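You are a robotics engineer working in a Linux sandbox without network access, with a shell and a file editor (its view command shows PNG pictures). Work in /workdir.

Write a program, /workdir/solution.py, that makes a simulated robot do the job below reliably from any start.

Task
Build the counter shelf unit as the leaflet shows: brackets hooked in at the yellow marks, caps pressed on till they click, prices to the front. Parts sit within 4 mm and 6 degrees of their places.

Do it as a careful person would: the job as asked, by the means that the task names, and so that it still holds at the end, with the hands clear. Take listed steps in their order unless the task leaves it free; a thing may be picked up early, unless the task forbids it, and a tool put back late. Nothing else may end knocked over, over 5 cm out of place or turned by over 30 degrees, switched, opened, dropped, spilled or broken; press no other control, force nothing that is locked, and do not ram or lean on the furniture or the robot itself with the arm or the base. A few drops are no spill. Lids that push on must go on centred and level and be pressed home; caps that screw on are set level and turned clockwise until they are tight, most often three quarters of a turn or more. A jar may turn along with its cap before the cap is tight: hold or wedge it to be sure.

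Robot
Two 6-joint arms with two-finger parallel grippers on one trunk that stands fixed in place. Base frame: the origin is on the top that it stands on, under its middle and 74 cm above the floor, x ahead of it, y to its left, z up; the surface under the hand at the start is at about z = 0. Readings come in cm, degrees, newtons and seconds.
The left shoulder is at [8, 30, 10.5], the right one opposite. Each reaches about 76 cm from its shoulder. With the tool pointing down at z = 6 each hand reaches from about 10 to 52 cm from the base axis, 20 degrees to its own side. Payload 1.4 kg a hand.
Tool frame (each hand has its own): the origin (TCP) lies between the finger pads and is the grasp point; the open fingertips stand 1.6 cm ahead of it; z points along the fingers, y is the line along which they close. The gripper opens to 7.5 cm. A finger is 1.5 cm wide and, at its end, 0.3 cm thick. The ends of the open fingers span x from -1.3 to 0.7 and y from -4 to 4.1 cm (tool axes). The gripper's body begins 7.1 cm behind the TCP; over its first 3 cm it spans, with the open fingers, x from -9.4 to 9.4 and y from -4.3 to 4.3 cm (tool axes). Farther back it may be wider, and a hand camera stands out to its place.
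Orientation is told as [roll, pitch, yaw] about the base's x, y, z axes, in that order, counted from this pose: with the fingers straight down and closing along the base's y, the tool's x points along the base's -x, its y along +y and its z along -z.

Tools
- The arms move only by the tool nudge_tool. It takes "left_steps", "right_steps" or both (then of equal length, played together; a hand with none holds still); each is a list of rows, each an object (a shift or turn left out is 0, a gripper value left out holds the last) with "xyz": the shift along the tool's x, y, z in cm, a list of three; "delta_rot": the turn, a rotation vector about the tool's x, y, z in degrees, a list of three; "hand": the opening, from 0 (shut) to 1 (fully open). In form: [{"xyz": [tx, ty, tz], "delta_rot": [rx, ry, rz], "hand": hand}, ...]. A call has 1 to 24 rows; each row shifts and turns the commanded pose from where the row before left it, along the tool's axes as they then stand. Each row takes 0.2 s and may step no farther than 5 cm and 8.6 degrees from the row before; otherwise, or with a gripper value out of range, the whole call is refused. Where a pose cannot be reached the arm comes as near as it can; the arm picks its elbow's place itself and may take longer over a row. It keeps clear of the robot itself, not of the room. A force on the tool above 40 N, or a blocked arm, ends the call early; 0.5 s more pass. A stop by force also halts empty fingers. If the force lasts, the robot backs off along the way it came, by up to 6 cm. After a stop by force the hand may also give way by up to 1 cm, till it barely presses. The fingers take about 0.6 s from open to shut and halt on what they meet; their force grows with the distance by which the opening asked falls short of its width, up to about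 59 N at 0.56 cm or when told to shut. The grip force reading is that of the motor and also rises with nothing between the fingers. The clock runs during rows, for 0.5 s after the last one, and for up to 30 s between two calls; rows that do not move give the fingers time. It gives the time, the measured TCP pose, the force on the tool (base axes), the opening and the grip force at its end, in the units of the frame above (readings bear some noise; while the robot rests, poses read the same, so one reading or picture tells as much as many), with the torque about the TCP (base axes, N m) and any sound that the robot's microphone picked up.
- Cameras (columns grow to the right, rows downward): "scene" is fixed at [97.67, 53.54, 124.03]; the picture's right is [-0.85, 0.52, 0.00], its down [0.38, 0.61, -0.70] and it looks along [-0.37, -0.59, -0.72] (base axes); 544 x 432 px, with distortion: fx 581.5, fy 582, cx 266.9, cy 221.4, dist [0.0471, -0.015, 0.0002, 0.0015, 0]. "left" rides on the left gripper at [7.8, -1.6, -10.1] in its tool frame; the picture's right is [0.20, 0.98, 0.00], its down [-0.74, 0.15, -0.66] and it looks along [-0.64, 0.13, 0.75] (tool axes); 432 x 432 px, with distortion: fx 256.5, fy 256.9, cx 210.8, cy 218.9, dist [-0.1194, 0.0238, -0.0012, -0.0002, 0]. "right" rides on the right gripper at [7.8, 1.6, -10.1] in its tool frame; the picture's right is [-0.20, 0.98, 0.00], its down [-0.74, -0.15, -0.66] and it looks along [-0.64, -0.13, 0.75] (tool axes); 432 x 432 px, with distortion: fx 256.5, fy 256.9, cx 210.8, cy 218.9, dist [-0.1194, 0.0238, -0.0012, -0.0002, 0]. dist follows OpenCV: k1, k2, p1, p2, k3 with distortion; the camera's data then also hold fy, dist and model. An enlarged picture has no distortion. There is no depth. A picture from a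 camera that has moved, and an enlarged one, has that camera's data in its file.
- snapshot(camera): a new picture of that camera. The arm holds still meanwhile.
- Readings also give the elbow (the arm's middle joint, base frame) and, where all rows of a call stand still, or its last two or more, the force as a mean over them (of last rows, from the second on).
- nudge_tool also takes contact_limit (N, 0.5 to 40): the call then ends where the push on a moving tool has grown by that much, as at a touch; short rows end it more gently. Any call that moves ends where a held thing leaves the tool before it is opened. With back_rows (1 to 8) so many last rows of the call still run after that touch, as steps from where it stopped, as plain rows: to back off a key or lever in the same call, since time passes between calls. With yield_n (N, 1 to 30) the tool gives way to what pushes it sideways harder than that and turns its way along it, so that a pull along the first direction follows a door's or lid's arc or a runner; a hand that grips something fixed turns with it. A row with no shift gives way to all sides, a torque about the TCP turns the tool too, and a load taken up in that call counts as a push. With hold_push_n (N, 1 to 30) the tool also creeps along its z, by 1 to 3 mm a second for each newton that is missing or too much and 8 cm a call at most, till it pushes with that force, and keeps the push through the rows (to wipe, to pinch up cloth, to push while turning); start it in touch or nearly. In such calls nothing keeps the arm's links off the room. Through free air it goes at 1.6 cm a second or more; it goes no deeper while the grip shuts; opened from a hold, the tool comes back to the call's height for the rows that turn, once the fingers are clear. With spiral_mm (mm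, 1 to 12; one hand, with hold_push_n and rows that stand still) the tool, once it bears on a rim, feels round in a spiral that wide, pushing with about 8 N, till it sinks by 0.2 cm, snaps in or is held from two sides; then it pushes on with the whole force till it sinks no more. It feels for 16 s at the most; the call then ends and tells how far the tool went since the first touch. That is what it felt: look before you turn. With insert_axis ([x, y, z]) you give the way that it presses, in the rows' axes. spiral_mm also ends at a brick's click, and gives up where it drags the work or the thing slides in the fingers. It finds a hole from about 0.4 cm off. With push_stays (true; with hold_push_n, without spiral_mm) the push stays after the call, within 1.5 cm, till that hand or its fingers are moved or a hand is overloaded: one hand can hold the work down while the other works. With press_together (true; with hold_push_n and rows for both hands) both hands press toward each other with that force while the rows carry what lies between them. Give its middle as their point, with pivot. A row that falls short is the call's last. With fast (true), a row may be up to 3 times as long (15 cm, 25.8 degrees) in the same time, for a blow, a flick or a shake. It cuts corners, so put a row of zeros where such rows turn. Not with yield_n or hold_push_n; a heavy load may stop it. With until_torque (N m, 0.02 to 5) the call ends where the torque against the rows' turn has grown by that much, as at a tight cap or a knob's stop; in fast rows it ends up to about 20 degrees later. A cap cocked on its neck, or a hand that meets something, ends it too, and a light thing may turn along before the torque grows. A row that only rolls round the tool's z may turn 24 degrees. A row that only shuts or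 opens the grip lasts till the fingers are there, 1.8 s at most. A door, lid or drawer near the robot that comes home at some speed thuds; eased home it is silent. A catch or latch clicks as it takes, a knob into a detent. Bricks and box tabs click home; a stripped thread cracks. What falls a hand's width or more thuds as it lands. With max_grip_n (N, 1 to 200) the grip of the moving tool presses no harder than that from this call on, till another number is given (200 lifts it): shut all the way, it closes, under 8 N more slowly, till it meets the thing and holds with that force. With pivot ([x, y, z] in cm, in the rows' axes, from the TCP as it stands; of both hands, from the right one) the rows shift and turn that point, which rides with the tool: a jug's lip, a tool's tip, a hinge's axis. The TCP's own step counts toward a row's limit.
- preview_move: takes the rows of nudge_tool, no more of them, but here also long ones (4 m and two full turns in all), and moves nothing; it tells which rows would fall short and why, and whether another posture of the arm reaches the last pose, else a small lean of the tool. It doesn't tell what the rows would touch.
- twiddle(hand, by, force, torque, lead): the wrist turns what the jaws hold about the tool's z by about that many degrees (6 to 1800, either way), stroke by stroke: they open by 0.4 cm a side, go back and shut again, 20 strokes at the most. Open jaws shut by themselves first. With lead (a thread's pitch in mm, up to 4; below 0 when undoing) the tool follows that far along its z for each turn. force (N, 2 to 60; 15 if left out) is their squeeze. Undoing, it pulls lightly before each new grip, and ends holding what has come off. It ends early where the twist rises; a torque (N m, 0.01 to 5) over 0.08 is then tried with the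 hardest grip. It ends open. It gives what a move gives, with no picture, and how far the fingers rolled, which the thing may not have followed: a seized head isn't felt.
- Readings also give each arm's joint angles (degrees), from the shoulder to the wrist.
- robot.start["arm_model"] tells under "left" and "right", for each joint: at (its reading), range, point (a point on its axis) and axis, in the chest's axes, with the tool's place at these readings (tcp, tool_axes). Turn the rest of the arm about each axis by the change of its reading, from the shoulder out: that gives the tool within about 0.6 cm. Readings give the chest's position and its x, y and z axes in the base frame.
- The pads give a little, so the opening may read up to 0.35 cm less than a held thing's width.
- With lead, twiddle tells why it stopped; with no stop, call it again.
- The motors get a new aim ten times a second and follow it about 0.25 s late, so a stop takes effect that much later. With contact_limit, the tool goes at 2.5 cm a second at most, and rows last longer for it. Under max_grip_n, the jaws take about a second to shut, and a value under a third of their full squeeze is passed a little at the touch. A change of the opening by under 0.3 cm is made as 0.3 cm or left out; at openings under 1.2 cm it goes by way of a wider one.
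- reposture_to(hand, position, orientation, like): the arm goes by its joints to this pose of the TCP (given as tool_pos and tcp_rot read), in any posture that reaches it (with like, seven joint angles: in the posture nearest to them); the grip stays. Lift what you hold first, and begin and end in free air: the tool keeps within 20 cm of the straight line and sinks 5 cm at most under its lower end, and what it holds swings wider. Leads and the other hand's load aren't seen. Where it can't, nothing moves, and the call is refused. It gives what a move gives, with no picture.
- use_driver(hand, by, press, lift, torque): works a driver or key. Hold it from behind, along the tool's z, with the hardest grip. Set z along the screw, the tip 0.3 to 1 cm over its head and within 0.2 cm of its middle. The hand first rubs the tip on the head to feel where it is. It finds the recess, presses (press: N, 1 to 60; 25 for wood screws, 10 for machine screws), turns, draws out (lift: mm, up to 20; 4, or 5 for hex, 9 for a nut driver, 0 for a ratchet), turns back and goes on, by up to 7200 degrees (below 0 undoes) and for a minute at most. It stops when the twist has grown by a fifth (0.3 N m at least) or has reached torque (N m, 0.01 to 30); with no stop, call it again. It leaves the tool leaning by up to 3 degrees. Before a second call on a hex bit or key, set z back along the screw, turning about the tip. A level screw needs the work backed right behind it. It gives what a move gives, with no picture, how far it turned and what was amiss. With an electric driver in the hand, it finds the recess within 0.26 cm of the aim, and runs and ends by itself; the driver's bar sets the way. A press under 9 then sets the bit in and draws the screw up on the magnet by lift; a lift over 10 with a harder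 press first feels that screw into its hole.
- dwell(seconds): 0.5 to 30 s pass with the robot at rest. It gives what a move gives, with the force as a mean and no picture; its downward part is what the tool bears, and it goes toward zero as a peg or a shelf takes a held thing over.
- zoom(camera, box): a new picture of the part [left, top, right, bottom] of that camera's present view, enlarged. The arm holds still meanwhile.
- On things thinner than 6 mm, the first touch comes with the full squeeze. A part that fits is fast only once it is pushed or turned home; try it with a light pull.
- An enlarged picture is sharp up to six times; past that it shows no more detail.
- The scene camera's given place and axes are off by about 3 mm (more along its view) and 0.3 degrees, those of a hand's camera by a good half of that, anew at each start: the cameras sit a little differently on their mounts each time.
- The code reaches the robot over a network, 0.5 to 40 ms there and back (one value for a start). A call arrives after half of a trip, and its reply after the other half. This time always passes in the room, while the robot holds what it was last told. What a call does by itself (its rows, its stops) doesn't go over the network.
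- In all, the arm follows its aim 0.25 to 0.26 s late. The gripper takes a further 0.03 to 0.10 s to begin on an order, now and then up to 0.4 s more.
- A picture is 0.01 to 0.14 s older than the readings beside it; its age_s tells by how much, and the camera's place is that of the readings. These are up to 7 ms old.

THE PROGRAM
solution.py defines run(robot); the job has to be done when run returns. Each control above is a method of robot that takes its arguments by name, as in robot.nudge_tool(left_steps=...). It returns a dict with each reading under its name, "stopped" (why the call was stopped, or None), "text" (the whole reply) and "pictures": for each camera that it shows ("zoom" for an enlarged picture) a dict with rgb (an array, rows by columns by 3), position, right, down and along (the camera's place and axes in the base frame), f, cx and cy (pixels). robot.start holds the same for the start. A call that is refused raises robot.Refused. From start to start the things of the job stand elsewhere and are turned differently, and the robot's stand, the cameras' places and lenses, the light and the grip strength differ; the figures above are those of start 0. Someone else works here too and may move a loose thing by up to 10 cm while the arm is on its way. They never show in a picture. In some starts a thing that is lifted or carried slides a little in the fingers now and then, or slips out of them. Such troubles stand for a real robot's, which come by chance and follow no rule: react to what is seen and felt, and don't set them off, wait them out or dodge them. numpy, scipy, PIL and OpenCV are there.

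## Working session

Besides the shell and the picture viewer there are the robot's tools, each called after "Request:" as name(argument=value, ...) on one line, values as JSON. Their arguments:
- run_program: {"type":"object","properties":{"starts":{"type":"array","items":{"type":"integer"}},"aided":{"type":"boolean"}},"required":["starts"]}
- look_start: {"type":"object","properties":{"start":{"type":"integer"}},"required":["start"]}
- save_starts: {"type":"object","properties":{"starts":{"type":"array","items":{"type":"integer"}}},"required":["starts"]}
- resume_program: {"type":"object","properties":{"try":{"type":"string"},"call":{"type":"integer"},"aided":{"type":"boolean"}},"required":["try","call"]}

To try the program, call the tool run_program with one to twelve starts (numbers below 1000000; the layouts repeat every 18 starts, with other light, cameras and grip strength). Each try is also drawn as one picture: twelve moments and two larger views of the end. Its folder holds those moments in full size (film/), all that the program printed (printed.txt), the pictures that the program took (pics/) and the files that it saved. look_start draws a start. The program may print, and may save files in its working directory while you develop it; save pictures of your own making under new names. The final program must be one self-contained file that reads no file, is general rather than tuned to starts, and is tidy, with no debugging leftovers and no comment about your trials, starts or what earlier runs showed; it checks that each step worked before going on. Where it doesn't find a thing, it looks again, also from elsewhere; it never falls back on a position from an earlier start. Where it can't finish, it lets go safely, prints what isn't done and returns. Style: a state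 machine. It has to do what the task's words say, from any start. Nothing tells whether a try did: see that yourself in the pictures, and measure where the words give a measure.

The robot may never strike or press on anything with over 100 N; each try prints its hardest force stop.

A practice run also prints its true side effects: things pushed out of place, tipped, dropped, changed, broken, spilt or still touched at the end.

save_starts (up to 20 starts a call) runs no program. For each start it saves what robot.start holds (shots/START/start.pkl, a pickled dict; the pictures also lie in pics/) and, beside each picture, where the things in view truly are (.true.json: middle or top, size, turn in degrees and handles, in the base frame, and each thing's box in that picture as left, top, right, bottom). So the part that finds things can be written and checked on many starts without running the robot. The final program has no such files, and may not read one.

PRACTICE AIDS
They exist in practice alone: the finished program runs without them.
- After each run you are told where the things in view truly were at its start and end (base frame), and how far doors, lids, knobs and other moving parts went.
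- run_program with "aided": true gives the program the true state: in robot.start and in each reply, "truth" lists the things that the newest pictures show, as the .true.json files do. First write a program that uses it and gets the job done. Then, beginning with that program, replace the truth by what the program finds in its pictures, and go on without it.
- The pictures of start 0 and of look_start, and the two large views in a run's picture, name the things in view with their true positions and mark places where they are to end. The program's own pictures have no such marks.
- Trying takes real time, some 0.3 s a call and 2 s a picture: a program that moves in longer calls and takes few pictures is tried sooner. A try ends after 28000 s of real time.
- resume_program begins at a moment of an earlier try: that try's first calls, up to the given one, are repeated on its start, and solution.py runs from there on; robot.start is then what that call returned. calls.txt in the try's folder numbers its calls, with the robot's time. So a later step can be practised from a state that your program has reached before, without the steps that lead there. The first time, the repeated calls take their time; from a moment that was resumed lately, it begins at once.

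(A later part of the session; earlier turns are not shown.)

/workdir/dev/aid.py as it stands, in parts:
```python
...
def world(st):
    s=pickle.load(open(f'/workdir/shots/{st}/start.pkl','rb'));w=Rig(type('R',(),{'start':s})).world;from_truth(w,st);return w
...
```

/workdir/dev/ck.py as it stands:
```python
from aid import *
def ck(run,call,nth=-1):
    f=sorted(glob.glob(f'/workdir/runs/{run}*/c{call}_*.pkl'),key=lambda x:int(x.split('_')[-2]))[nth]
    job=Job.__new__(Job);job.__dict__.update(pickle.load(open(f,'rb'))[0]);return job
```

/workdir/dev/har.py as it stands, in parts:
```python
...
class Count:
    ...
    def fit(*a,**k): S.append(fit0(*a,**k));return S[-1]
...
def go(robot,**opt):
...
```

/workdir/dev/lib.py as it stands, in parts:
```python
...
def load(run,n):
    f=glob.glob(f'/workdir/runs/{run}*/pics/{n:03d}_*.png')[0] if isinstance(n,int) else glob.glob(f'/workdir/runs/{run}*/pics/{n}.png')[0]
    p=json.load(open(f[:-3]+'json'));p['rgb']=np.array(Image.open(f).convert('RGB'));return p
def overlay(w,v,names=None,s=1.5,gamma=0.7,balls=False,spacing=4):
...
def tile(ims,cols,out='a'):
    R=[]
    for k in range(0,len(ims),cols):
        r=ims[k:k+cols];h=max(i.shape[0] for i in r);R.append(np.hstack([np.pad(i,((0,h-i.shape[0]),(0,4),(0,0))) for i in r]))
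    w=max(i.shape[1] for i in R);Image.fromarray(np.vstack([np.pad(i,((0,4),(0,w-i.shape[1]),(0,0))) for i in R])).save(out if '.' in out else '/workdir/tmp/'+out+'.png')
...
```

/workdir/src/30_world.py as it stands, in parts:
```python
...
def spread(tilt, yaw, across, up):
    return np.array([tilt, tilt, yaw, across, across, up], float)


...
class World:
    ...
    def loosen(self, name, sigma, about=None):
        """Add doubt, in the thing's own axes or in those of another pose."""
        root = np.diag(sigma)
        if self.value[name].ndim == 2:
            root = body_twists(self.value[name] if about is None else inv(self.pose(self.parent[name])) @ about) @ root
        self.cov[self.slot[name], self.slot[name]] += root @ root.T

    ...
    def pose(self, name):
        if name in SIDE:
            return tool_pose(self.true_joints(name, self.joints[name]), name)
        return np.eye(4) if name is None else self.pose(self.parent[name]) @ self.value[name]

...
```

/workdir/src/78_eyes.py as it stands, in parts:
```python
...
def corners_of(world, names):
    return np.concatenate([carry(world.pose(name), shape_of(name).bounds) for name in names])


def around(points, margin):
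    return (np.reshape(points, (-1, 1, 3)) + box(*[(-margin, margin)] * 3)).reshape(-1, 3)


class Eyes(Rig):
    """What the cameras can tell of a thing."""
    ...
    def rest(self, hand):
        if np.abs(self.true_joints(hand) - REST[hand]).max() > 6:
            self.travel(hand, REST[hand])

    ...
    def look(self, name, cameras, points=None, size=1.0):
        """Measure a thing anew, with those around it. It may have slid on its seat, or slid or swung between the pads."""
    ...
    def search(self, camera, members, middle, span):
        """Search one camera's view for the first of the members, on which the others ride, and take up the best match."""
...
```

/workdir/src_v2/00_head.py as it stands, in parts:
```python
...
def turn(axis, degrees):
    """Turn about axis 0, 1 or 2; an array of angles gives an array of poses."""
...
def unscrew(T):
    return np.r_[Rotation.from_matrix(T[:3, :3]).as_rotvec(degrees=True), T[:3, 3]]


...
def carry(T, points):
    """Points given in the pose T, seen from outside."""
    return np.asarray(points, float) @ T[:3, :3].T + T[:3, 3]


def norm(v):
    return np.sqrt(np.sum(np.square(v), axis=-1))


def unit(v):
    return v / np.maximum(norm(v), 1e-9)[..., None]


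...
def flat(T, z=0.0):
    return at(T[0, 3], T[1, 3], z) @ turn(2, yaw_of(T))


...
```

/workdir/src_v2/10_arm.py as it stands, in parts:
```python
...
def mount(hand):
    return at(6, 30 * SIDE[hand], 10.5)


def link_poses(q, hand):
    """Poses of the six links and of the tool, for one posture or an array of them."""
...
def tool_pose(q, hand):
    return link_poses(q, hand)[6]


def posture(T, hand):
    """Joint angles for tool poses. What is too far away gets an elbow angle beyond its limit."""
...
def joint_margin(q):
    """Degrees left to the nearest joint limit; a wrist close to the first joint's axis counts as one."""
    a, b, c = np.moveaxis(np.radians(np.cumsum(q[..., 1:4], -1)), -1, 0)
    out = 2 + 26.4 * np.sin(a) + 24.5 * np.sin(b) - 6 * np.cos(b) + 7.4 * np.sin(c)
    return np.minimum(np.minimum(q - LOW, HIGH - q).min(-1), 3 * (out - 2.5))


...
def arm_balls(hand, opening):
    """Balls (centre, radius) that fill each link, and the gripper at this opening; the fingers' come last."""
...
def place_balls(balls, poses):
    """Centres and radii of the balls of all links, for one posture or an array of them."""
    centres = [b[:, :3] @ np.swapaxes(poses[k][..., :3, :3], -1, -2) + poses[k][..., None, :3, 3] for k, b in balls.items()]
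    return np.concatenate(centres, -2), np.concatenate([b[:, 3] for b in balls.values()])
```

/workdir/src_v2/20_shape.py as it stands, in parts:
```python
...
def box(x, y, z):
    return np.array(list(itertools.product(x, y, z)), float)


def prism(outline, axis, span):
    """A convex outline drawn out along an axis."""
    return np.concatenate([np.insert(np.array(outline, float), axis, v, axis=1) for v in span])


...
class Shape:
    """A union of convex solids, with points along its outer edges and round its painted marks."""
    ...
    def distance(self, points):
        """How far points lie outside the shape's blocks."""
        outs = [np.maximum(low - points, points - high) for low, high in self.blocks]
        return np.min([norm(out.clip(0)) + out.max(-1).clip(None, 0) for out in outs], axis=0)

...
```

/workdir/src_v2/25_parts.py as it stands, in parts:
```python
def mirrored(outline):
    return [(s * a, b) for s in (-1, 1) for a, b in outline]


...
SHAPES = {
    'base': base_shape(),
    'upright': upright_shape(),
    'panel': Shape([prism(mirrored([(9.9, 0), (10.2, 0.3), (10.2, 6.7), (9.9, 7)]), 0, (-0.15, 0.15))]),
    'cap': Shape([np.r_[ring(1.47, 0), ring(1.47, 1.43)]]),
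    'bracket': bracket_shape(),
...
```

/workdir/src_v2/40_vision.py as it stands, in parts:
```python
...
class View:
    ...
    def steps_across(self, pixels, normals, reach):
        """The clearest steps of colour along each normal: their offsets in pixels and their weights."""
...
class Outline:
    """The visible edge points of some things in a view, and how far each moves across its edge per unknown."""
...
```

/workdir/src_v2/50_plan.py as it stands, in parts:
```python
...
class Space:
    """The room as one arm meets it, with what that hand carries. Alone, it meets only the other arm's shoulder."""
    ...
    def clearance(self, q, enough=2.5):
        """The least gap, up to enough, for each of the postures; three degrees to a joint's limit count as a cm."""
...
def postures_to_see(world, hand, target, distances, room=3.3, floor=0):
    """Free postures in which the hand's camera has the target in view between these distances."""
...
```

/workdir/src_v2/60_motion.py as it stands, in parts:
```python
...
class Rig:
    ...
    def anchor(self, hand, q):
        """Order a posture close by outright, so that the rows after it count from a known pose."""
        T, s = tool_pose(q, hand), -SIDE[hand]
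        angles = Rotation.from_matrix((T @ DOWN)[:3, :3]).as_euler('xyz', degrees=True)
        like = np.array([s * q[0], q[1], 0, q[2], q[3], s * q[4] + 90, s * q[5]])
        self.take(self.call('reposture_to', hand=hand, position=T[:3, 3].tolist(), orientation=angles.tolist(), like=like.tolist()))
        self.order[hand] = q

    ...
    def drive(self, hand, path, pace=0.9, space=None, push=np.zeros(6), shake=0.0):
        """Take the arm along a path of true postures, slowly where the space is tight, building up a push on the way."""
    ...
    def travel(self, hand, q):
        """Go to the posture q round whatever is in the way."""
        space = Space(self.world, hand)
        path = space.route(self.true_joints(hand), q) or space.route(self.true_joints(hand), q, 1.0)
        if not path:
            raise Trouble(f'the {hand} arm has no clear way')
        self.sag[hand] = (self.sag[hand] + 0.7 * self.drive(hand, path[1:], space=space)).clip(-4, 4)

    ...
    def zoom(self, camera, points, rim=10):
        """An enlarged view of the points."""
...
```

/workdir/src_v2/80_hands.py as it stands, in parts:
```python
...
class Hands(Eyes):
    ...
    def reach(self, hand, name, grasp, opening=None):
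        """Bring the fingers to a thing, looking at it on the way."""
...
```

```bash
cd /workdir && cat > dev/t34.py <<'E'
from ck import *
import re
for f in sorted(glob.glob('runs/0[45]*/log.txt')):
    for l in open(f):
        m=re.match(r'  ! (\d+) None \["(\w+) hand out of reach.*(robot.s body|itself).*short by (.*)\)',l)
        if m:
            g=glob.glob(f[:-7]+'c%d_*_recover.pkl'%(int(m[1])+1))
            if g:
                d=pickle.load(open(g[0],'rb'))[0];w=d['world'];h=m[2];T=tool_pose(w.joints[h],h)
                print(f[5:18],m[1],h,w.joints[h].round(),T[:3,3].round(1),T[:3,2].round(1),T[:3,0].round(1),m[4])
E
python dev/t34.py; grep -h "out of reach" runs/0[45]*/log.txt | sed 's/.*(row [0-9]*: //; s/short by.*//' | sort | uniq -c; grep -l preview_move runs/*/calls.txt | head; head -c 600 runs/050_start101/calls.txt; ls runs/050_start101 | grep -v "pkl\|jpg"
```

```text
043_start27/l 133 left [-70. -21. 153.  -5.  16.  12.] [13.2 -0.4  5.4] [ 0.  -0.8 -0.6] [-0.   0.6 -0.8] 0.8 cm and 1.0 degrees
043_start36/l 97 right [ 33. -10. 134.  64.   9. -61.] [ 22.7 -26.9   5.1] [-0.  -0.2 -1. ] [ 0.1 -1.   0.2] 1.5 cm and 3.0 degrees
050_start100/ 96 right [ 49. -14. 134.  58.  -1. -49.] [ 19.9 -18.4   5. ] [ 0.  0. -1.] [ 0.1 -1.  -0. ] 0.4 cm and 1.0 degrees
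050_start101/ 90 right [ 56.  -2. 128.  64.   3. -34.] [ 18.  -18.1   4.3] [-0.1 -0.2 -1. ] [ 0.  -1.   0.2] 0.4 cm and 1.0 degrees
050_start101/ 104 right [ 57.  -3. 129.  63.   3. -34.] [ 17.6 -18.1   4.3] [-0.  -0.2 -1. ] [ 0.  -1.   0.2] 1.4 cm and 3.0 degrees
050_start101/ 119 right [ 57.  -3. 129.  63.   3. -34.] [ 17.7 -18.1   4.3] [-0.1 -0.2 -1. ] [ 0.  -1.   0.2] 2.8 cm and 7.0 degrees
050_start101/ 134 right [ 58.  -3. 129.  64.   3. -33.] [ 17.4 -18.    4.3] [-0.1 -0.2 -1. ] [ 0.  -1.   0.2] 1.2 cm and 3.0 degrees
050_start101/ 149 right [ 57.  -3. 130.  63.   3. -34.] [ 17.4 -18.1   4.2] [-0.1 -0.2 -1. ] [ 0.  -1.   0.2] 1.0 cm and 3.0 degrees
050_start101/ 166 right [ 57.  -4. 130.  63.   3. -34.] [ 17.4 -18.1   4.3] [-0.1 -0.2 -1. ] [ 0.  -1.   0.2] 1.1 cm and 3.0 degrees
050_start101/ 182 right [ 57.  -4. 129.  64.   3. -34.] [ 17.4 -18.1   4.4] [-0.1 -0.2 -1. ] [ 0.  -1.   0.2] 1.1 cm and 3.0 degrees
050_start101/ 196 right [ 57.  -3. 129.  64.   2. -34.] [ 17.4 -17.9   4.3] [-0.1 -0.2 -1. ] [ 0.  -1.   0.2] 1.0 cm and 3.0 degrees
050_start106/ 89 right [ 54. -13. 134.  59.   1. -38.] [ 18.1 -18.5   4.8] [ 0. -0. -1.] [ 0. -1.  0.] 2.3 cm and 6.0 degrees
050_start106/ 143 left [-66. -20. 151.   2.  18.  17.] [14.6  1.3  4.3] [ 0.  -0.8 -0.7] [ 0.   0.7 -0.8] 0.7 cm and 1.0 degrees
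050_start108/ 94 right [ 35. -15. 134.  62.   0. -59.] [ 21.9 -23.5   5.3] [-0. -0. -1.] [ 0.1 -1.   0. ] 1.2 cm and 2.0 degrees
050_start110/ 96 right [ 68.  -6. 128.  57.  -0. -25.] [ 15.1 -12.8   4.7] [ 0.  0. -1.] [ 0.1 -1.  -0. ] 1.5 cm and 4.0 degrees
050_start110/ 122 left [-71. -21. 153.  -2.  11.   8.] [13.3  0.2  5. ] [ 0.1 -0.8 -0.6] [-0.1  0.6 -0.8] 0.8 cm and 2.0 degrees
050_start111/ 111 right [ 55. -18. 139.  68.   4. -28.] [ 14.6 -23.    5.3] [-0.  -0.2 -1. ] [-0.1 -1.   0.2] 0.8 cm and 0.0 degrees
050_start111/ 138 left [-54. -41. 168.  -3.  33.  20.] [13.8  5.8  5.2] [-0.  -0.9 -0.5] [ 0.   0.5 -0.9] 0.7 cm and 2.0 degrees
050_start111/ 211 right [ 37. -15. 141.  31. -24. -43.] [ 23.5 -11.8   3.4] [ 0.   0.5 -0.8] [-0.1 -0.8 -0.5] 0.5 cm and 1.0 degrees
      1 back_up: the right arm stopped: out of reach
      4 move_base: the left arm stopped: out of reach
     14 move_base: the right arm stopped: out of reach
      1 the arm can't take that pose from this posture; 
     19 the arm would meet the robot's body; 
runs/004_start2/calls.txt
runs/012_start0/calls.txt
runs/019_start12/calls.txt
runs/020_start3/calls.txt
runs/026_start12/calls.txt
runs/029_start12/calls.txt
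runs/032_start12/calls.txt
1 0.8 s reposture_to
2 5.0 s nudge_tool
3 5.8 s reposture_to
4 9.0 s nudge_tool
5 9.0 s zoom
6 13.9 s zoom
7 14.1 s zoom
8 14.4 s zoom
9 14.6 s zoom
10 14.8 s zoom
11 15.1 s zoom
12 15.2 s zoom
13 17.2 s zoom
14 17.2 s zoom
15 17.4 s zoom
16 17.5 s zoom
17 23.1 s zoom
18 23.2 s zoom
19 26.0 s zoom
20 26.3 s zoom
21 26.7 s zoom
22 27.1 s zoom
23 29.6 s zoom
24 30.0 s zoom
25 30.7 s zoom
26 30.8 s zoom
27 30.9 s zoom
28 31.7 s zoom
29 31.8 s zoom
30 34.5 s zoom
31 34.6 s zoom
32 35.1 s zoom
33 35.6 s zoom
34 35.9 s zoom
35 36.3 s zoom
36 38.1 s nudge_tool
37 41.8 s nudge_tool
38 41.9 s snapshot
calls.txt
film
film.png
log.txt
pics
printed.txt
solution.py
```

```bash
cd /workdir && cat > solution.py <<'E'
import sys;sys.path.insert(0,'/workdir/dev')
from aid import *
import re
def own(q,h):
    B=arm_balls(h,7.5);c,r=place_balls(B,link_poses(q,h));u,g=len(B[1]),len(B[6])+len(B[4])+len(B[3])
    a=(norm(c[:,:u,None]-c[:,None,-g:])-r[:u,None]-r[-g:]).min((1,2))
    b=(SHAPES['mount'].distance(c[:,-g:]-flat(mount(h))[:3,3])-r[-g:]).min(1)
    p=(SHAPES['pole'].distance(c)-r).min(1)
    return np.minimum.reduce([a,b,p])
def run(robot):
    sys.stdout=open('log.txt','w',1)
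    rig=Eyes(robot);out=[]
    for h in SIDE:
        rig.anchor(h,rig.world.joints[h]+(0,-6,0,0,0,0));rig.drive(h,[REST[h]])
    for h in SIDE:
        q0=rig.order[h];k=0
        while k<70:
            T=at(RNG.uniform(2,22),SIDE[h]*RNG.uniform(-3,45),RNG.uniform(4,12))@turn(2,RNG.uniform(0,360))@turn(1,RNG.uniform(-60,60))@turn(0,RNG.uniform(-20,20))@DOWN;q=posture(T,h)
            if joint_margin(q)<3 or own(q[None],h)>-1: continue
            P=np.linspace(q0,q,400);g=own(P,h);i,j=np.argmax(g<7),np.argmax(g<-1)
            if i<5: continue
            P=np.r_[np.linspace(q0,P[i],7)[:-1],np.linspace(P[i],P[j],19)];T=tool_pose(P,h);S=[unscrew(inv(a)@b).tolist() for a,b in zip(T,T[1:])];k+=1
            t=robot.preview_move(**{h+'_steps':[{'delta_rot':s[:3],'xyz':s[3:]} for s in S]})['text']
            if k<3: print(t[:600])
            out.append((h,P,t))
    pickle.dump(out,open('pv.pkl','wb'))
E
```

```text
(no output)
```

Request:
run_program(starts=[12], aided=true)

```text
start 12: the program ran to its end; ended at 18 s after 144 calls; force stops 0; side effects: none; picture: runs/052_start12/film.png
truly, at the start (base frame, cm): shelf unit base middle [22.8, -36.5, 2.6], turned 90.0 degrees; slotted upright middle [33.5, -1.8, 13.9], turned 90.0 degrees; slotted upright middle [23.5, -1.8, 13.9], turned 90.0 degrees; back panel middle [31.5, -18.9, 3.9], turned 180.0 degrees; back panel middle [31.5, -15.6, 3.9], turned 180.0 degrees; back panel middle [31.5, -12.3, 3.9], turned 180.0 degrees; shelf bracket middle [40.9, -48.2, 3.5], turned 90.0 degrees; shelf bracket middle [40.9, -44.0, 3.5], turned 90.0 degrees; small shelf middle [31.5, -71.7, 2.3], turned 180.0 degrees; price rail middle [31.5, -9.0, 1.7], turned -180.0 degrees; shelf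 bracket middle [40.9, -39.8, 3.5], turned 90.0 degrees; shelf bracket middle [40.9, -35.6, 3.5], turned 90.0 degrees; small shelf middle [31.5, -59.3, 2.3], turned -180.0 degrees; price rail middle [31.5, -5.8, 1.7], turned -180.0 degrees; post cap middle [42.9, -30.0, 1.3], turned 90.0 degrees; post cap middle [38.9, -25.5, 1.3], turned 90.0 degrees
truly, at the end (base frame, cm): shelf unit base middle [22.8, -36.5, 2.6], turned 90.0 degrees; slotted upright middle [33.5, -1.8, 13.9], turned 90.0 degrees; slotted upright middle [23.5, -1.8, 13.9], turned 90.0 degrees; back panel middle [31.5, -18.9, 3.9], turned 180.0 degrees; back panel middle [31.5, -15.6, 3.9], turned 180.0 degrees; back panel middle [31.5, -12.3, 3.9], turned 180.0 degrees; shelf bracket middle [40.9, -48.2, 3.5], turned 90.0 degrees; shelf bracket middle [40.9, -44.0, 3.5], turned 90.0 degrees; small shelf middle [31.5, -71.7, 2.3], turned 180.0 degrees; price rail middle [31.5, -9.0, 1.7], turned -180.0 degrees; shelf bracket middle [40.9, -39.8, 3.5], turned 90.0 degrees; shelf bracket middle [40.9, -35.6, 3.5], turned 90.0 degrees; small shelf middle [31.5, -59.3, 2.3], turned -180.0 degrees; price rail middle [31.5, -5.8, 1.7], turned -180.0 degrees; post cap middle [42.9, -30.0, 1.3], turned 90.0 degrees; post cap middle [38.9, -25.5, 1.3], turned 90.0 degrees
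```

```bash
cd /workdir && head -c 900 runs/052_start12/log.txt; cat > dev/t34.py <<'E'
from ck import *
import re
R=[]
for h,P,t in pickle.load(open('runs/052_start12/pv.pkl','rb')):
    m=re.search(r"rows? (\d+)",t);k=int(m[1]) if m else 24;q=P[k];B=arm_balls(h,7.5);c,r=place_balls(B,link_poses(q,h));u,g=len(B[1]),len(B[6])+len(B[4])+len(B[3]);lab=[(k,*b[:3].round().astype(int).tolist()) for k,v in B.items() for b in v]
    a=(cdist(c[:u],c[-g:])-r[:u,None]-r[-g:]);b=SHAPES['mount'].distance(c[-g:]-flat(mount(h))[:3,3])-r[-g:];p=SHAPES['pole'].distance(c)-r
    R.append((int(np.argmin([a.min(),b.min()+2,p.min()])),'body' in t,round(float(a.min()),1),round(float(b.min()),1),round(float(p.min()),1),int(a.min(1).argmin()),lab[-g:][a.min(0).argmin()]))
for r in sorted(R):
    if r[1] or r[0]==0: print(*r,end=' | ')
E
python dev/t34.py
```

```text
right hand would fall short: row 23, 24 (row 23: the arm would meet the robot's body; short by 0.9 cm and 2.0 degrees; no clear posture reaches the last pose from here; it does with the tool turned by [-8.0, 28.0, 8.0] degrees about the base axes)
right hand would fall short: row 22, 23, 24 (row 22: the arm would meet the robot's body; short by 0.4 cm and 2.0 degrees; no clear posture reaches the last pose from here; it does with the tool turned by [-10.0, 8.0, -7.0] degrees about the base axes)
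every row is in reach
every row is in reach
0 False 0.9 -1.0 10.6 0 (6, 3, -1, -11) | 0 True -1.0 -0.4 7.3 0 (6, 0, 5, -4) | 0 True -0.7 0.2 2.6 0 (6, 0, 5, -4) | 0 True -0.6 -0.1 8.2 0 (6, -2, -5, -6) | 0 True -0.6 0.9 11.2 0 (6, 0, -5, -4) | 0 True -0.6 1.0 10.9 0 (6, -4, -5, -4) | 0 True -0.6 1.7 5.7 0 (6, -4, -5, -4) | 0 True -0.6 1.7 7.8 0 (6, -4, 5, -4) | 0 True -0.6 1.8 16.5 0 (6, -4, 5, -6) | 0 True -0.6 2.1 18.7 0 (6, -4, -5, -4) | 0 True -0.6 4.3 12.4 0 (6, -4, 5, -6) | 0 True -0.5 -0.1 15.5 0 (6, 0, -5, -4) | 0 True -0.5 0.2 19.8 0 (6, 0, 4, -2) | 0 True -0.5 2.6 7.9 0 (6, -8, -5, -6) | 0 True -0.4 1.5 11.6 0 (6, -6, 5, -6) | 0 True -0.4 4.5 17.2 0 (6, 0, -5, -6) | 0 True -0.3 -0.7 10.0 0 (6, 0, 5, -6) | 0 True -0.3 -0.4 20.1 0 (6, 0, 5, -6) | 0 True -0.3 1.0 6.7 0 (6, 0, -4, -2) | 0 True -0.3 1.0 8.5 0 (6, 0, -5, -4) | 0 True -0.3 2.8 18.1 0 (6, 0, -5, -4) | 0 True -0.3 3.9 20.1 0 (6, 0, 4, -2) | 0 True -0.2 -0.4 16.7 0 (6, 0, -5, -4) | 0 True -0.2 0.9 7.7 0 (6, 0, 5, -6) | 0 True -0.2 1.9 8.6 0 (6, 0, -5, -4) | 0 True -0.2 3.0 10.6 3 (6, 8, -2, -11) | 0 True -0.2 3.1 16.7 0 (6, -8, -5, -6) | 0 True -0.2 3.2 16.5 0 (6, 0, -5, -4) | 0 True -0.2 3.9 20.1 0 (6, -6, 5, -6) | 0 True -0.2 4.0 12.0 0 (6, -8, 5, -6) | 0 True -0.2 5.9 18.8 0 (6, -8, -5, -6) | 0 True -0.2 6.4 16.1 0 (6, 8, -2, -11) | 0 True -0.2 6.9 13.1 0 (6, 8, -2, -11) | 0 True -0.2 7.2 18.8 0 (6, 8, -2, -11) | 0 True -0.1 -0.2 7.9 0 (6, 0, 5, -6) | 0 True -0.1 1.9 7.5 0 (6, 0, -5, -4) | 0 True -0.1 2.9 13.4 2 (6, 8, -2, -11) | 0 True -0.1 3.8 10.5 0 (6, 8, -2, -11) | 0 True -0.1 4.3 17.3 0 (6, 0, 5, -6) | 0 True -0.1 5.6 18.9 0 (6, -6, 5, -6) | 0 True -0.1 6.9 9.7 0 (6, 8, 2, -11) | 0 True -0.0 -0.3 21.6 2 (6, 8, -2, -11) | 0 True -0.0 1.2 20.1 0 (6, 0, -5, -6) | 0 True 0.0 1.4 17.1 0 (6, 0, 5, -6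) | 0 True 0.0 1.5 2.7 0 (6, 0, 4, 0) | 0 True 0.0 1.8 10.4 2 (6, 8, -2, -11) | 0 True -0.0 3.0 11.4 0 (6, -6, -5, -6) | 0 True 0.1 -1.1 22.3 0 (6, 0, 5, -6) | 0 True 0.1 -0.3 19.9 0 (6, 0, -5, -6) | 0 True 0.1 -0.2 2.5 0 (6, 0, 5, -4) | 0 True 0.1 -0.1 21.2 0 (6, 0, -5, -4) | 0 True 0.1 4.4 13.4 2 (6, 8, 2, -11) | 0 True 0.1 4.9 20.0 0 (6, 8, -2, -11) | 0 True 0.2 -0.7 12.0 2 (6, 8, -2, -11) | 0 True 0.2 2.8 7.7 2 (6, 8, -2, -11) | 0 True 0.2 4.0 19.5 3 (6, 8, 2, -11) | 0 True 0.2 5.4 19.5 3 (6, 8, -2, -11) | 0 True 0.2 7.5 19.7 0 (6, 8, 2, -11) | 0 True 0.3 -0.8 18.7 2 (6, 8, 2, -11) | 0 True 0.3 0.2 20.8 0 (6, -2, 5, -6) | 0 True 0.3 1.2 5.1 2 (6, 8, -2, -11) | 0 True 0.3 6.8 10.2 0 (6, 8, 2, -11) | 0 True 0.4 -0.4 15.9 2 (6, 8, -2, -11) | 0 True 0.6 2.1 10.6 2 (6, 8, 2, -11) | 0 True 0.6 3.8 10.7 1 (6, 8, 2, -11) | 0 True 0.6 6.2 6.9 0 (6, 8, 2, -11) | 0 True 0.6 8.8 4.6 0 (6, 8, 2, -11) | 0 True 0.7 -0.7 5.1 0 (6, -2, 5, -6) | 0 True 0.7 2.1 3.1 1 (6, 8, -2, -11) | 0 True 0.7 8.0 6.7 1 (6, 8, 2, -11) | 0 True 0.7 9.0 13.2 0 (6, 8, 2, -11) | 0 True 0.7 9.0 20.0 0 (6, 8, 2, -11) | 0 True 0.8 5.9 12.9 1 (6, 8, -2, -11) | 0 True 0.8 9.1 11.9 1 (6, 8, -2, -11) | 0 True 0.9 -0.3 17.4 0 (6, 0, -5, -6) | 0 True 1.1 9.5 17.3 0 (6, 8, 2, -11) | 0 True 1.6 -0.4 20.8 0 (6, 0, 5, -6) | 1 True 1.2 -1.0 13.1 2 (6, 8, -2, -11) | 1 True 1.2 -1.0 21.9 2 (6, 8, 2, -11) | 1 True 1.3 -1.1 17.9 0 (6, 0, 5, -6) | 1 True 1.6 -1.0 22.3 2 (6, 8, -2, -11) | 1 True 1.8 -1.0 17.0 0 (6, 0, 5, -4) | 1 True 1.9 -1.0 14.1 0 (6, 5, -1, -11) | 1 True 1.9 -0.9 6.7 0 (6, -2, 5, -6) | 1 True 1.9 -0.6 2.4 0 (6, -4, -5, -6) | 1 True 2.1 -0.6 5.8 3 (6, 8, 2, -11) | 1 True 2.2 -1.0 22.4 3 (6, 8, -2, -11) | 1 True 2.7 -0.7 22.1 3 (6, 8, 2, -11) | 1 True 3.8 -1.0 22.4 0 (6, 0, -5, -4) | 1 True 4.1 -0.8 2.9 0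 (6, 0, -5, -4) | 1 True 4.3 -1.1 22.2 0 (6, 0, 5, -4) | 2 True 2.8 0.0 1.8 4 (6, 8, 2, -11) | 2 True 6.3 5.8 -1.1 5 (6, 8, -2, -11) | 2 True 9.4 9.3 -1.1 0 (6, 8, 2, -11) | 2 True 9.9 11.8 -1.1 5 (6, 8, 2, -11) | 2 True 11.9 9.6 -1.2 0 (6, 8, -2, -11) | 2 True 15.0 13.8 -1.0 6 (6, 8, -2, -11) | 2 True 16.6 13.8 -0.7 0 (6, 0, 5, -6) | 2 True 17.0 15.4 -1.0 3 (6, 0, -5, -6) | 2 True 17.8 16.4 -0.7 9 (6, 8, -2, -11) | 
```

```bash
cd /workdir && grep -n "^==.*shelf" runs/050_start103/log.txt | cut -c1-60; ./lr 050_start103 $(grep "^==.*offer.*shelf 1" runs/050_start103/log.txt | head -1 | cut -d' ' -f2) $(grep "^==.*pick.*rail 1" runs/050_start103/log.txt | head -1 | cut -d' ' -f2)
```

```text
405:== 768 pick ['shelf 1'] t1119 cpu170
412:== 783 bring ['shelf 1'] t1144 cpu173
414:== 785 hand_over ['shelf 1'] t1144 cpu174
420:== 798 bring ['shelf 1'] t1167 cpu175
422:== 800 offer ['shelf 1'] t1167 cpu176
425:== 813 enter ['shelf 1'] t1186 cpu181
431:== 820 seat ['shelf 1'] t1198 cpu182
436:== 826 release ['shelf 1'] t1203 cpu183
437:== 828 inspect ['shelf 1'] t1207 cpu183
533:== 990 pick ['shelf 2'] t1419 cpu226
540:== 1005 bring ['shelf 2'] t1447 cpu229
542:== 1007 hand_over ['shelf 2'] t1447 cpu230
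548:== 1022 bring ['shelf 2'] t1473 cpu232
550:== 1024 offer ['shelf 2'] t1473 cpu232
554:== 1044 enter ['shelf 2'] t1500 cpu237
558:== 1049 seat ['shelf 2'] t1504 cpu238
563:== 1055 release ['shelf 2'] t1508 cpu239
564:== 1057 inspect ['shelf 2'] t1513 cpu239
== 800 offer shelf 1 t1167 cpu176
 see 806 shelf 1 91/92 moved 0.54 0.23 -0.20 -0.07 0.03 -0.19
 see 813 shelf 1 87/91 86/91 86/91 moved 0.03 -0.12 0.07 0.01 0.02 -0.01
== 813 enter shelf 1 t1186 cpu181
 adv 814 F0.0 part 0.15 0.08 0.99 | 0.1 0.4 0.3
 adv 815 F0.0 part 0.19 -0.06 0.48 | -0.3 -0.4 0.0
 adv 816 F0.0 part 0.22 -0.19 0.33 | -0.8 -0.1 0.3
 w0.20 817 F0.4 part 0.05 0.04 0.25 | 0.1 0.3 0.2
 see 820 shelf 1 89/95 moved 0.08 -0.26 -0.07 -0.04 0.06 -0.05
== 820 seat shelf 1 t1198 cpu182
 adv 821 F0.0 part -0.13 0.01 0.13 | -0.2 0.2 -0.1
 sea 822 F2.0 part -0.09 0.02 0.08 | -0.1 0.6 0.1
 sea 823 F0.0 part -0.09 -0.01 0.10 | -0.1 0.5 -0.0
 see 826 shelf 1 92/94 moved 0.13 0.16 0.01 0.01 0.00 0.00
== 826 release shelf 1 t1203 cpu183
== 828 inspect shelf 1 t1207 cpu183
 see 831 shelf 1 91/92 moved 0.05 1.12 -0.05 -0.07 -0.01 0.08
```

```bash
cd /workdir && ./v 050_start103 785 800 806 1007 1024
```

```text
(no output)
```

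View /workdir/tmp/a.png

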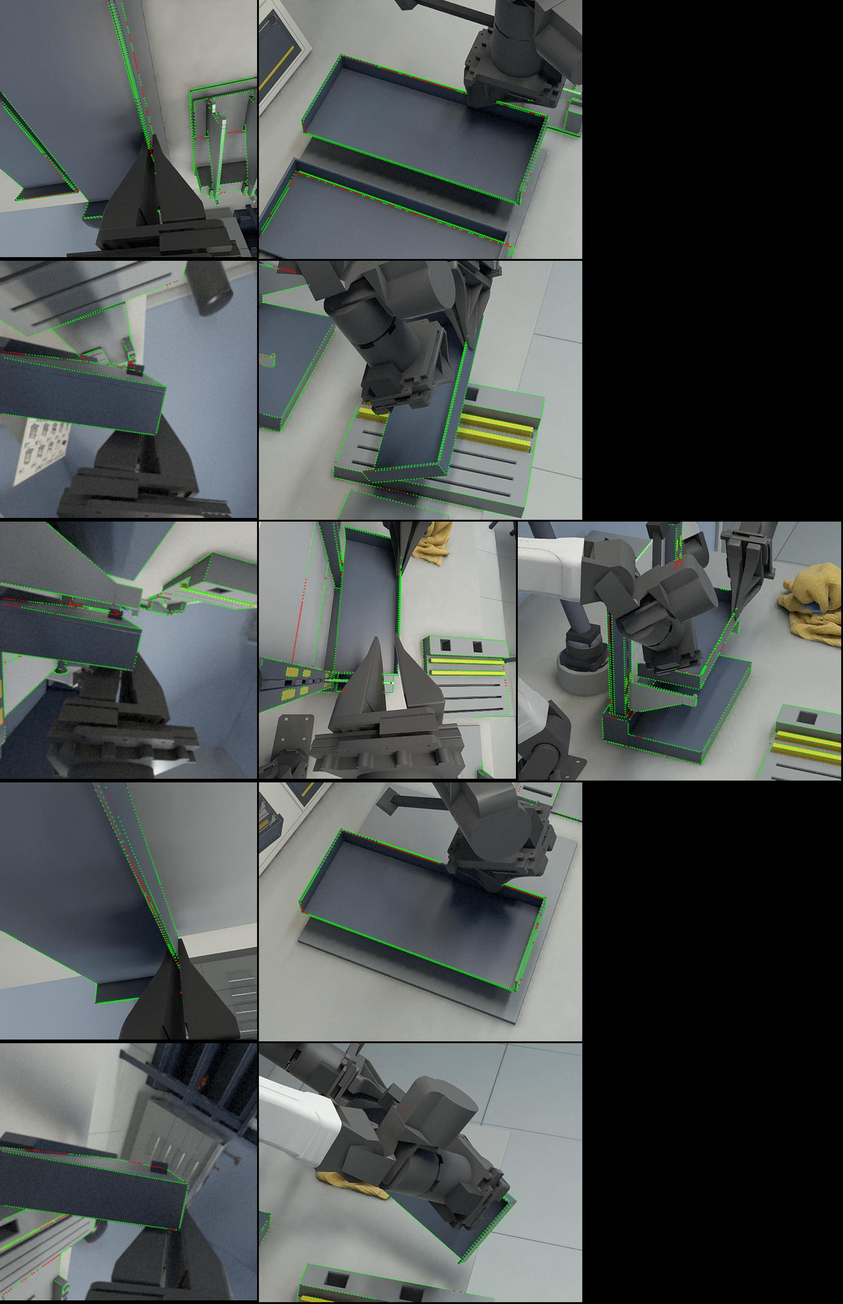

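```bash
cd /workdir && cat > solution.py <<'E'
import sys;sys.path.insert(0,'/workdir/dev')
from har import *
def ex(j):
    w=j.world;n='shelf 2';g=w.parent[n];h=OTHER[g];out=[]
    for want,tgt in (((0,1,-.5),(0,10,0)),((0,-1,-.5),(0,-10,0)),((0,0,-1),(0,0,0)),((-1,0,-.4),(0,0,0)),((1,0,-.4),(0,0,0))):
        O=postures_to_see(w,h,carry(w.pose(n),tgt),(18,35));C=(inv(w.pose(n))@tool_pose(O,h)@HAND_CAMERA[h])[:,:3,3]
        k=(unit(C-tgt)@want).argmax();print(want,C[k])
        j.travel(h,O[k]);v=j.zoom(h,around(corners_of(w,[n]),2));t=copy.deepcopy(w);t.cov[:]=0;t.loosen(h+' camera',spread(1,1,.7,.7));print(lib.fit(t,[v],[n]));out.append((t,v))
    pickle.dump(out,open('sh.pkl','wb'))
def run(robot):
    sys.stdout=open('log.txt','w',1)
    go(robot,resume=('050_start103',1024),first=ex,stop=lambda j,s:True)
E
```

```text
(no output)
```

Request:
resume_program(try="050_start103", call=1024, aided=true)

```text
start 103: the program ran to its end; ended at 1497 s after 11 calls; force stops 0; side effects: su shelf0 is still touched; picture: runs/053_start103/film.png
truly, at the start (base frame, cm): shelf unit base middle [27.8, -36.5, 2.6], turned 90.0 degrees; slotted upright middle [38.3, -2.2, 13.9], turned 90.0 degrees; slotted upright middle [28.3, -2.2, 13.9], turned 90.0 degrees; back panel middle [36.4, -19.3, 3.9], turned -180.0 degrees; back panel middle [36.4, -16.0, 3.9], turned -180.0 degrees; back panel middle [36.4, -12.7, 3.9], turned -180.0 degrees; shelf bracket middle [45.9, -48.2, 3.5], turned 90.0 degrees; shelf bracket middle [45.9, -44.0, 3.5], turned 90.0 degrees; small shelf middle [36.5, -71.7, 2.3], turned 180.0 degrees; shelf bracket middle [45.9, -39.8, 3.5], turned 90.0 degrees; shelf bracket middle [45.9, -35.6, 3.5], turned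 90.0 degrees; small shelf middle [36.5, -59.3, 2.3], turned -180.0 degrees; price rail middle [36.3, -6.2, 1.7], turned -180.0 degrees; post cap middle [48.3, -30.8, 1.3], turned 168.0 degrees; post cap middle [43.9, -25.5, 1.3], turned 90.0 degrees; yellow t-shirt middle [34.2, 35.6, 3.2], its own corners (two of the hem, then the upper outer ends) [[42.1, 36.0, 0.1], [34.9, 35.2, 0.1], [29.3, 45.4, 0.1], [39.7, 27.9, 0.1]], the middle of its top edge [25.8, 37.9, 0.5], 20% lying open
truly, at the end (base frame, cm): shelf unit base middle [18.1, -1.2, 2.6], turned 90.0 degrees; slotted upright middle [12.0, -12.2, 14.1], turned 90.0 degrees; slotted upright middle [12.1, 9.8, 14.1], turned 90.0 degrees; back panel middle [11.3, -1.1, 15.6], turned -90.0 degrees; back panel middle [11.2, -1.1, 8.6], turned -90.0 degrees; shelf bracket middle [18.5, 9.7, 20.5], turned 90.0 degrees; shelf bracket middle [18.5, -12.2, 20.5], turned 90.0 degrees; small shelf middle [46.4, 11.8, 13.4], turned 156.0 degrees; price rail middle [23.8, -1.3, 12.9], turned 90.0 degrees; shelf bracket middle [18.4, 9.8, 8.5], turned 90.0 degrees; shelf bracket middle [18.3, -12.3, 8.5], turned 90.0 degrees; small shelf middle [18.8, -1.3, 11.6], turned 90.0 degrees; price rail middle [48.1, -5.6, 1.7], turned -177.0 degrees; yellow t-shirt middle [34.2, 35.6, 3.2], its own corners (two of the hem, then the upper outer ends) [[42.1, 36.0, 0.1], [34.9, 35.2, 0.1], [29.3, 45.4, 0.1], [39.7, 27.9, 0.1]], the middle of its top edge [25.8, 37.9, 0.5], 20% lying open; panel and post holder middle [48.3, -9.8, 2.0], turned 93.0 degrees
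```

```bash
cd /workdir && ./lg 053; cat > dev/t34.py <<'E'
from ck import *
O=pickle.load(open(glob.glob('runs/053_start103/**/sh.pkl',recursive=True)[0],'rb'))
tile([overlay(t,v,['shelf 2'],1.2,.5,spacing=8) for t,v in O],3)
E
python dev/t34.py
```

```text
/workdir/runs/053_start103
resumed /workdir/runs/050_start103/c1024_124_offer.pkl 1473.2 1473.2
(0, 1, -0.5) [-0.73 26.94 23.66]
[0.97 0.  ]
(0, -1, -0.5) [ -4.29 -24.5   16.03]
[0.92 0.  ]
(0, 0, -1) [  1.32 -20.31  17.34]
[0.95 0.  ]
(-1, 0, -0.4) [-9.33  0.82 15.37]
[0.97 0.  ]
(1, 0, -0.4) [16.34 11.16 23.04]
[0.95 0.  ]
== 1035 offer ['shelf 2'] t1498 cpu5
END ['shelf 2', 'rail 2'] []
```

View /workdir/tmp/a.png

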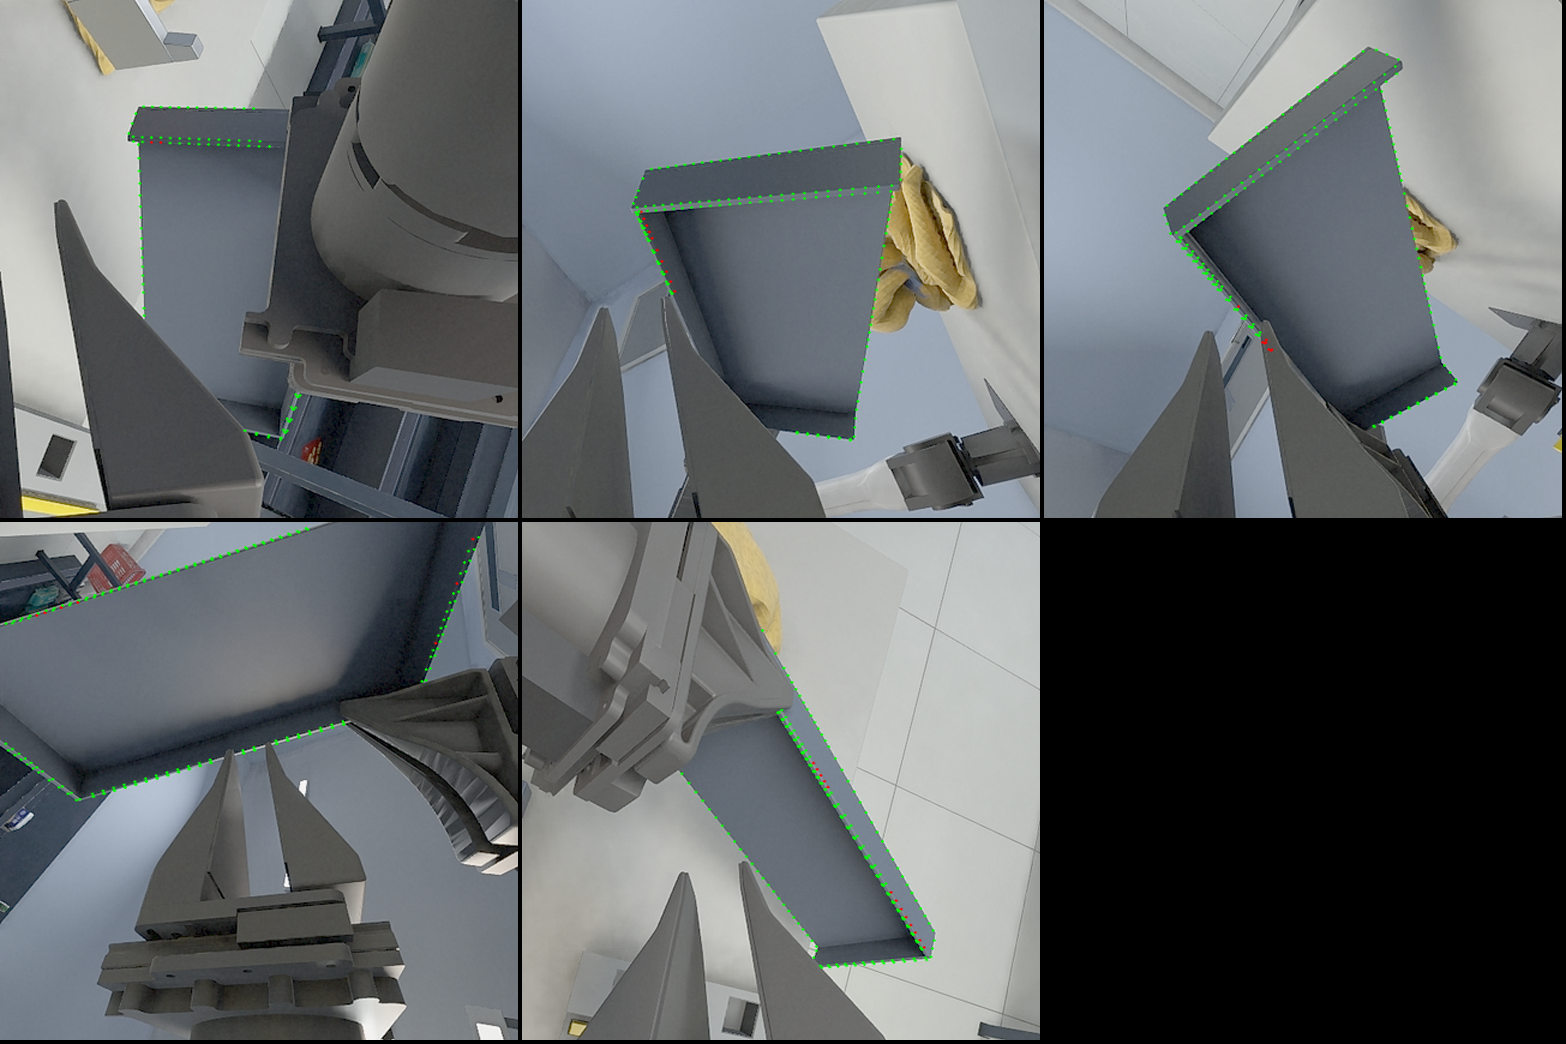

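```bash
cd /workdir && python - <<'E'
s=open('solution.py').read()
s=s.replace("    for want,tgt in","""    j.rest(h);Q=RNG.uniform(LOW+8,HIGH-8,(400000,6));T=tool_pose(Q,g)@w.value[n];ok=(norm(T[:,:3,3]-(42,5,30))<10)&(T[:,:3,2]@unit(np.array([.2,.6,-1]))>.93);Q=Q[ok];Q=Q[Space(w,g).clearance(Q,4).argmax()];j.travel(g,Q);j.look(n,[g,'scene'])
    out.append((copy.deepcopy(w),j.zoom('scene',around(corners_of(w,[n]),1))))
    for want,tgt in""")
open('solution.py','w').write(s)
E
```

```text
(no output)
```

Request:
resume_program(try="050_start103", call=1024, aided=true)

```text
start 103: the program ran to its end; ended at 1519 s after 19 calls; force stops 0; side effects: su shelf0 is still touched; picture: runs/054_start103/film.png
truly, at the start (base frame, cm): shelf unit base middle [27.8, -36.5, 2.6], turned 90.0 degrees; slotted upright middle [38.3, -2.2, 13.9], turned 90.0 degrees; slotted upright middle [28.3, -2.2, 13.9], turned 90.0 degrees; back panel middle [36.4, -19.3, 3.9], turned -180.0 degrees; back panel middle [36.4, -16.0, 3.9], turned -180.0 degrees; back panel middle [36.4, -12.7, 3.9], turned -180.0 degrees; shelf bracket middle [45.9, -48.2, 3.5], turned 90.0 degrees; shelf bracket middle [45.9, -44.0, 3.5], turned 90.0 degrees; small shelf middle [36.5, -71.7, 2.3], turned 180.0 degrees; shelf bracket middle [45.9, -39.8, 3.5], turned 90.0 degrees; shelf bracket middle [45.9, -35.6, 3.5], turned 90.0 degrees; small shelf middle [36.5, -59.3, 2.3], turned -180.0 degrees; price rail middle [36.3, -6.2, 1.7], turned -180.0 degrees; post cap middle [48.3, -30.8, 1.3], turned 168.0 degrees; post cap middle [43.9, -25.5, 1.3], turned 90.0 degrees; yellow t-shirt middle [34.2, 35.6, 3.2], its own corners (two of the hem, then the upper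 outer ends) [[42.1, 36.0, 0.1], [34.9, 35.2, 0.1], [29.3, 45.4, 0.1], [39.7, 27.9, 0.1]], the middle of its top edge [25.8, 37.9, 0.5], 20% lying open
truly, at the end (base frame, cm): shelf unit base middle [18.1, -1.2, 2.6], turned 90.0 degrees; slotted upright middle [12.0, -12.2, 14.1], turned 90.0 degrees; slotted upright middle [12.1, 9.8, 14.1], turned 90.0 degrees; back panel middle [11.4, -1.1, 22.6], turned -90.0 degrees; back panel middle [11.3, -1.1, 15.6], turned -90.0 degrees; back panel middle [11.2, -1.1, 8.6], turned -90.0 degrees; shelf bracket middle [18.5, 9.7, 20.5], turned 90.0 degrees; shelf bracket middle [18.5, -12.2, 20.5], turned 90.0 degrees; small shelf middle [40.4, 4.0, 28.0], turned 92.0 degrees; price rail middle [23.8, -1.3, 12.9], turned 90.0 degrees; shelf bracket middle [18.4, 9.8, 8.5], turned 90.0 degrees; shelf bracket middle [18.3, -12.3, 8.5], turned 90.0 degrees; small shelf middle [18.8, -1.3, 11.6], turned 90.0 degrees; price rail middle [48.1, -5.6, 1.7], turned -177.0 degrees; post cap middle [12.2, -12.2, 27.4], turned 116.0 degrees; panel and post holder middle [48.3, -9.8, 2.0], turned 93.0 degrees
```

```bash
cd /workdir && ./lg 054; sed -i 's/053_/054_/; s/1.2,.5/1.0,.5/' dev/t34.py; python dev/t34.py
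```

```text
/workdir/runs/054_start103
resumed /workdir/runs/050_start103/c1024_124_offer.pkl 1473.2 1473.2
  see 1029 shelf 2 98/89 moved 0.18 0.53 0.83 0.27 -0.25 0.02
(0, 1, -0.5) [27.39 18.51 -7.48]
[0.96 0.  ]
(0, -1, -0.5) [  2.63 -28.83  -9.36]
[0.99 0.  ]
(0, 0, -1) [  7.21  -2.78 -27.87]
[0.96 0.  ]
(-1, 0, -0.4) [-11.85 -10.46 -14.75]
[0.98 0.  ]
(1, 0, -0.4) [23.08 -0.19 -9.94]
[0.95 0.  ]
== 1043 offer ['shelf 2'] t1519 cpu5
END ['shelf 2', 'rail 2'] []
```

View /workdir/tmp/a.png

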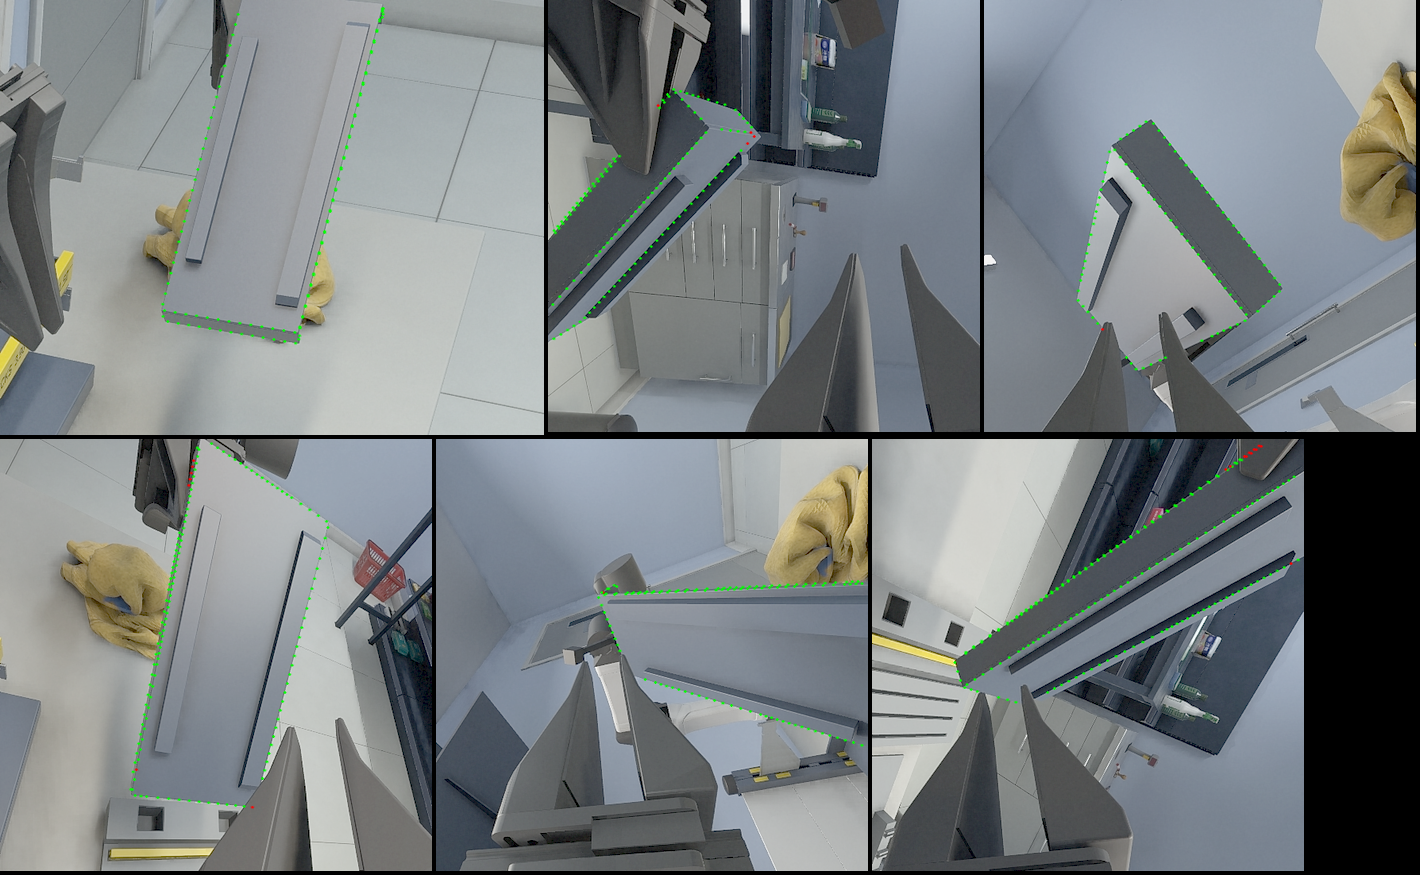

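```bash
cd /workdir && cat > dev/t34.py <<'E'
from ck import *
import lib
O=pickle.load(open(glob.glob('runs/054_start103/**/sh.pkl',recursive=True)[0],'rb'))
def sol(p):
    a,b,y0,y1,d,c,e,y2,d2=p
    return [prism(mirrored([(y0,0),(y1,-d)]),0,(a,b)),box((c,e),(-y2,y2),(-d2,0))]
def score(p):
    lib.SHAPES['shelf']=Shape(sol(p)+[box((-5.1,5.1),(-12.4,12.4),(0,.24))]);s=0
    for t,v in O:
        o=Outline(t,v,['shelf 2'],2);pl,we=v.steps_across(o.pixels,o.normals,8);m=(we*np.exp(-.5*(pl/W)**2)).max(1);_,wh,c=np.unique(o.edge,return_inverse=True,return_counts=True);k=1/np.sqrt(c[wh]);s+=(m*k).sum()/k.sum()
    return s
p=np.array([-4.6,-3.2,10.7,10.2,.8,3.1,4.1,9,.8])
for W,st in ((3,.15),(2,.08),(1.2,.03)):
    for i in range(9):
        c=[p+np.eye(9)[i]*st*k for k in range(-3,4)];s=[score(x) for x in c];p=c[np.argmax(s)]
    print(p,max(s))
score(p);tile([overlay(t,v,['shelf 2'],1.5,.5,spacing=3) for t,v in O[:1]+O[2:4]+O[5:]],2)
E
python dev/t34.py
```

```text
[-4.6  -2.9  10.7  10.2   0.8   3.1   4.1   8.55  0.65] 4.771458404013242
[-4.6  -2.98 10.54 10.2   0.8   3.1   4.18  8.63  0.73] 4.521637457502064
[-4.57 -2.95 10.6  10.2   0.8   3.04  4.18  8.57  0.76] 4.191333971462088
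```

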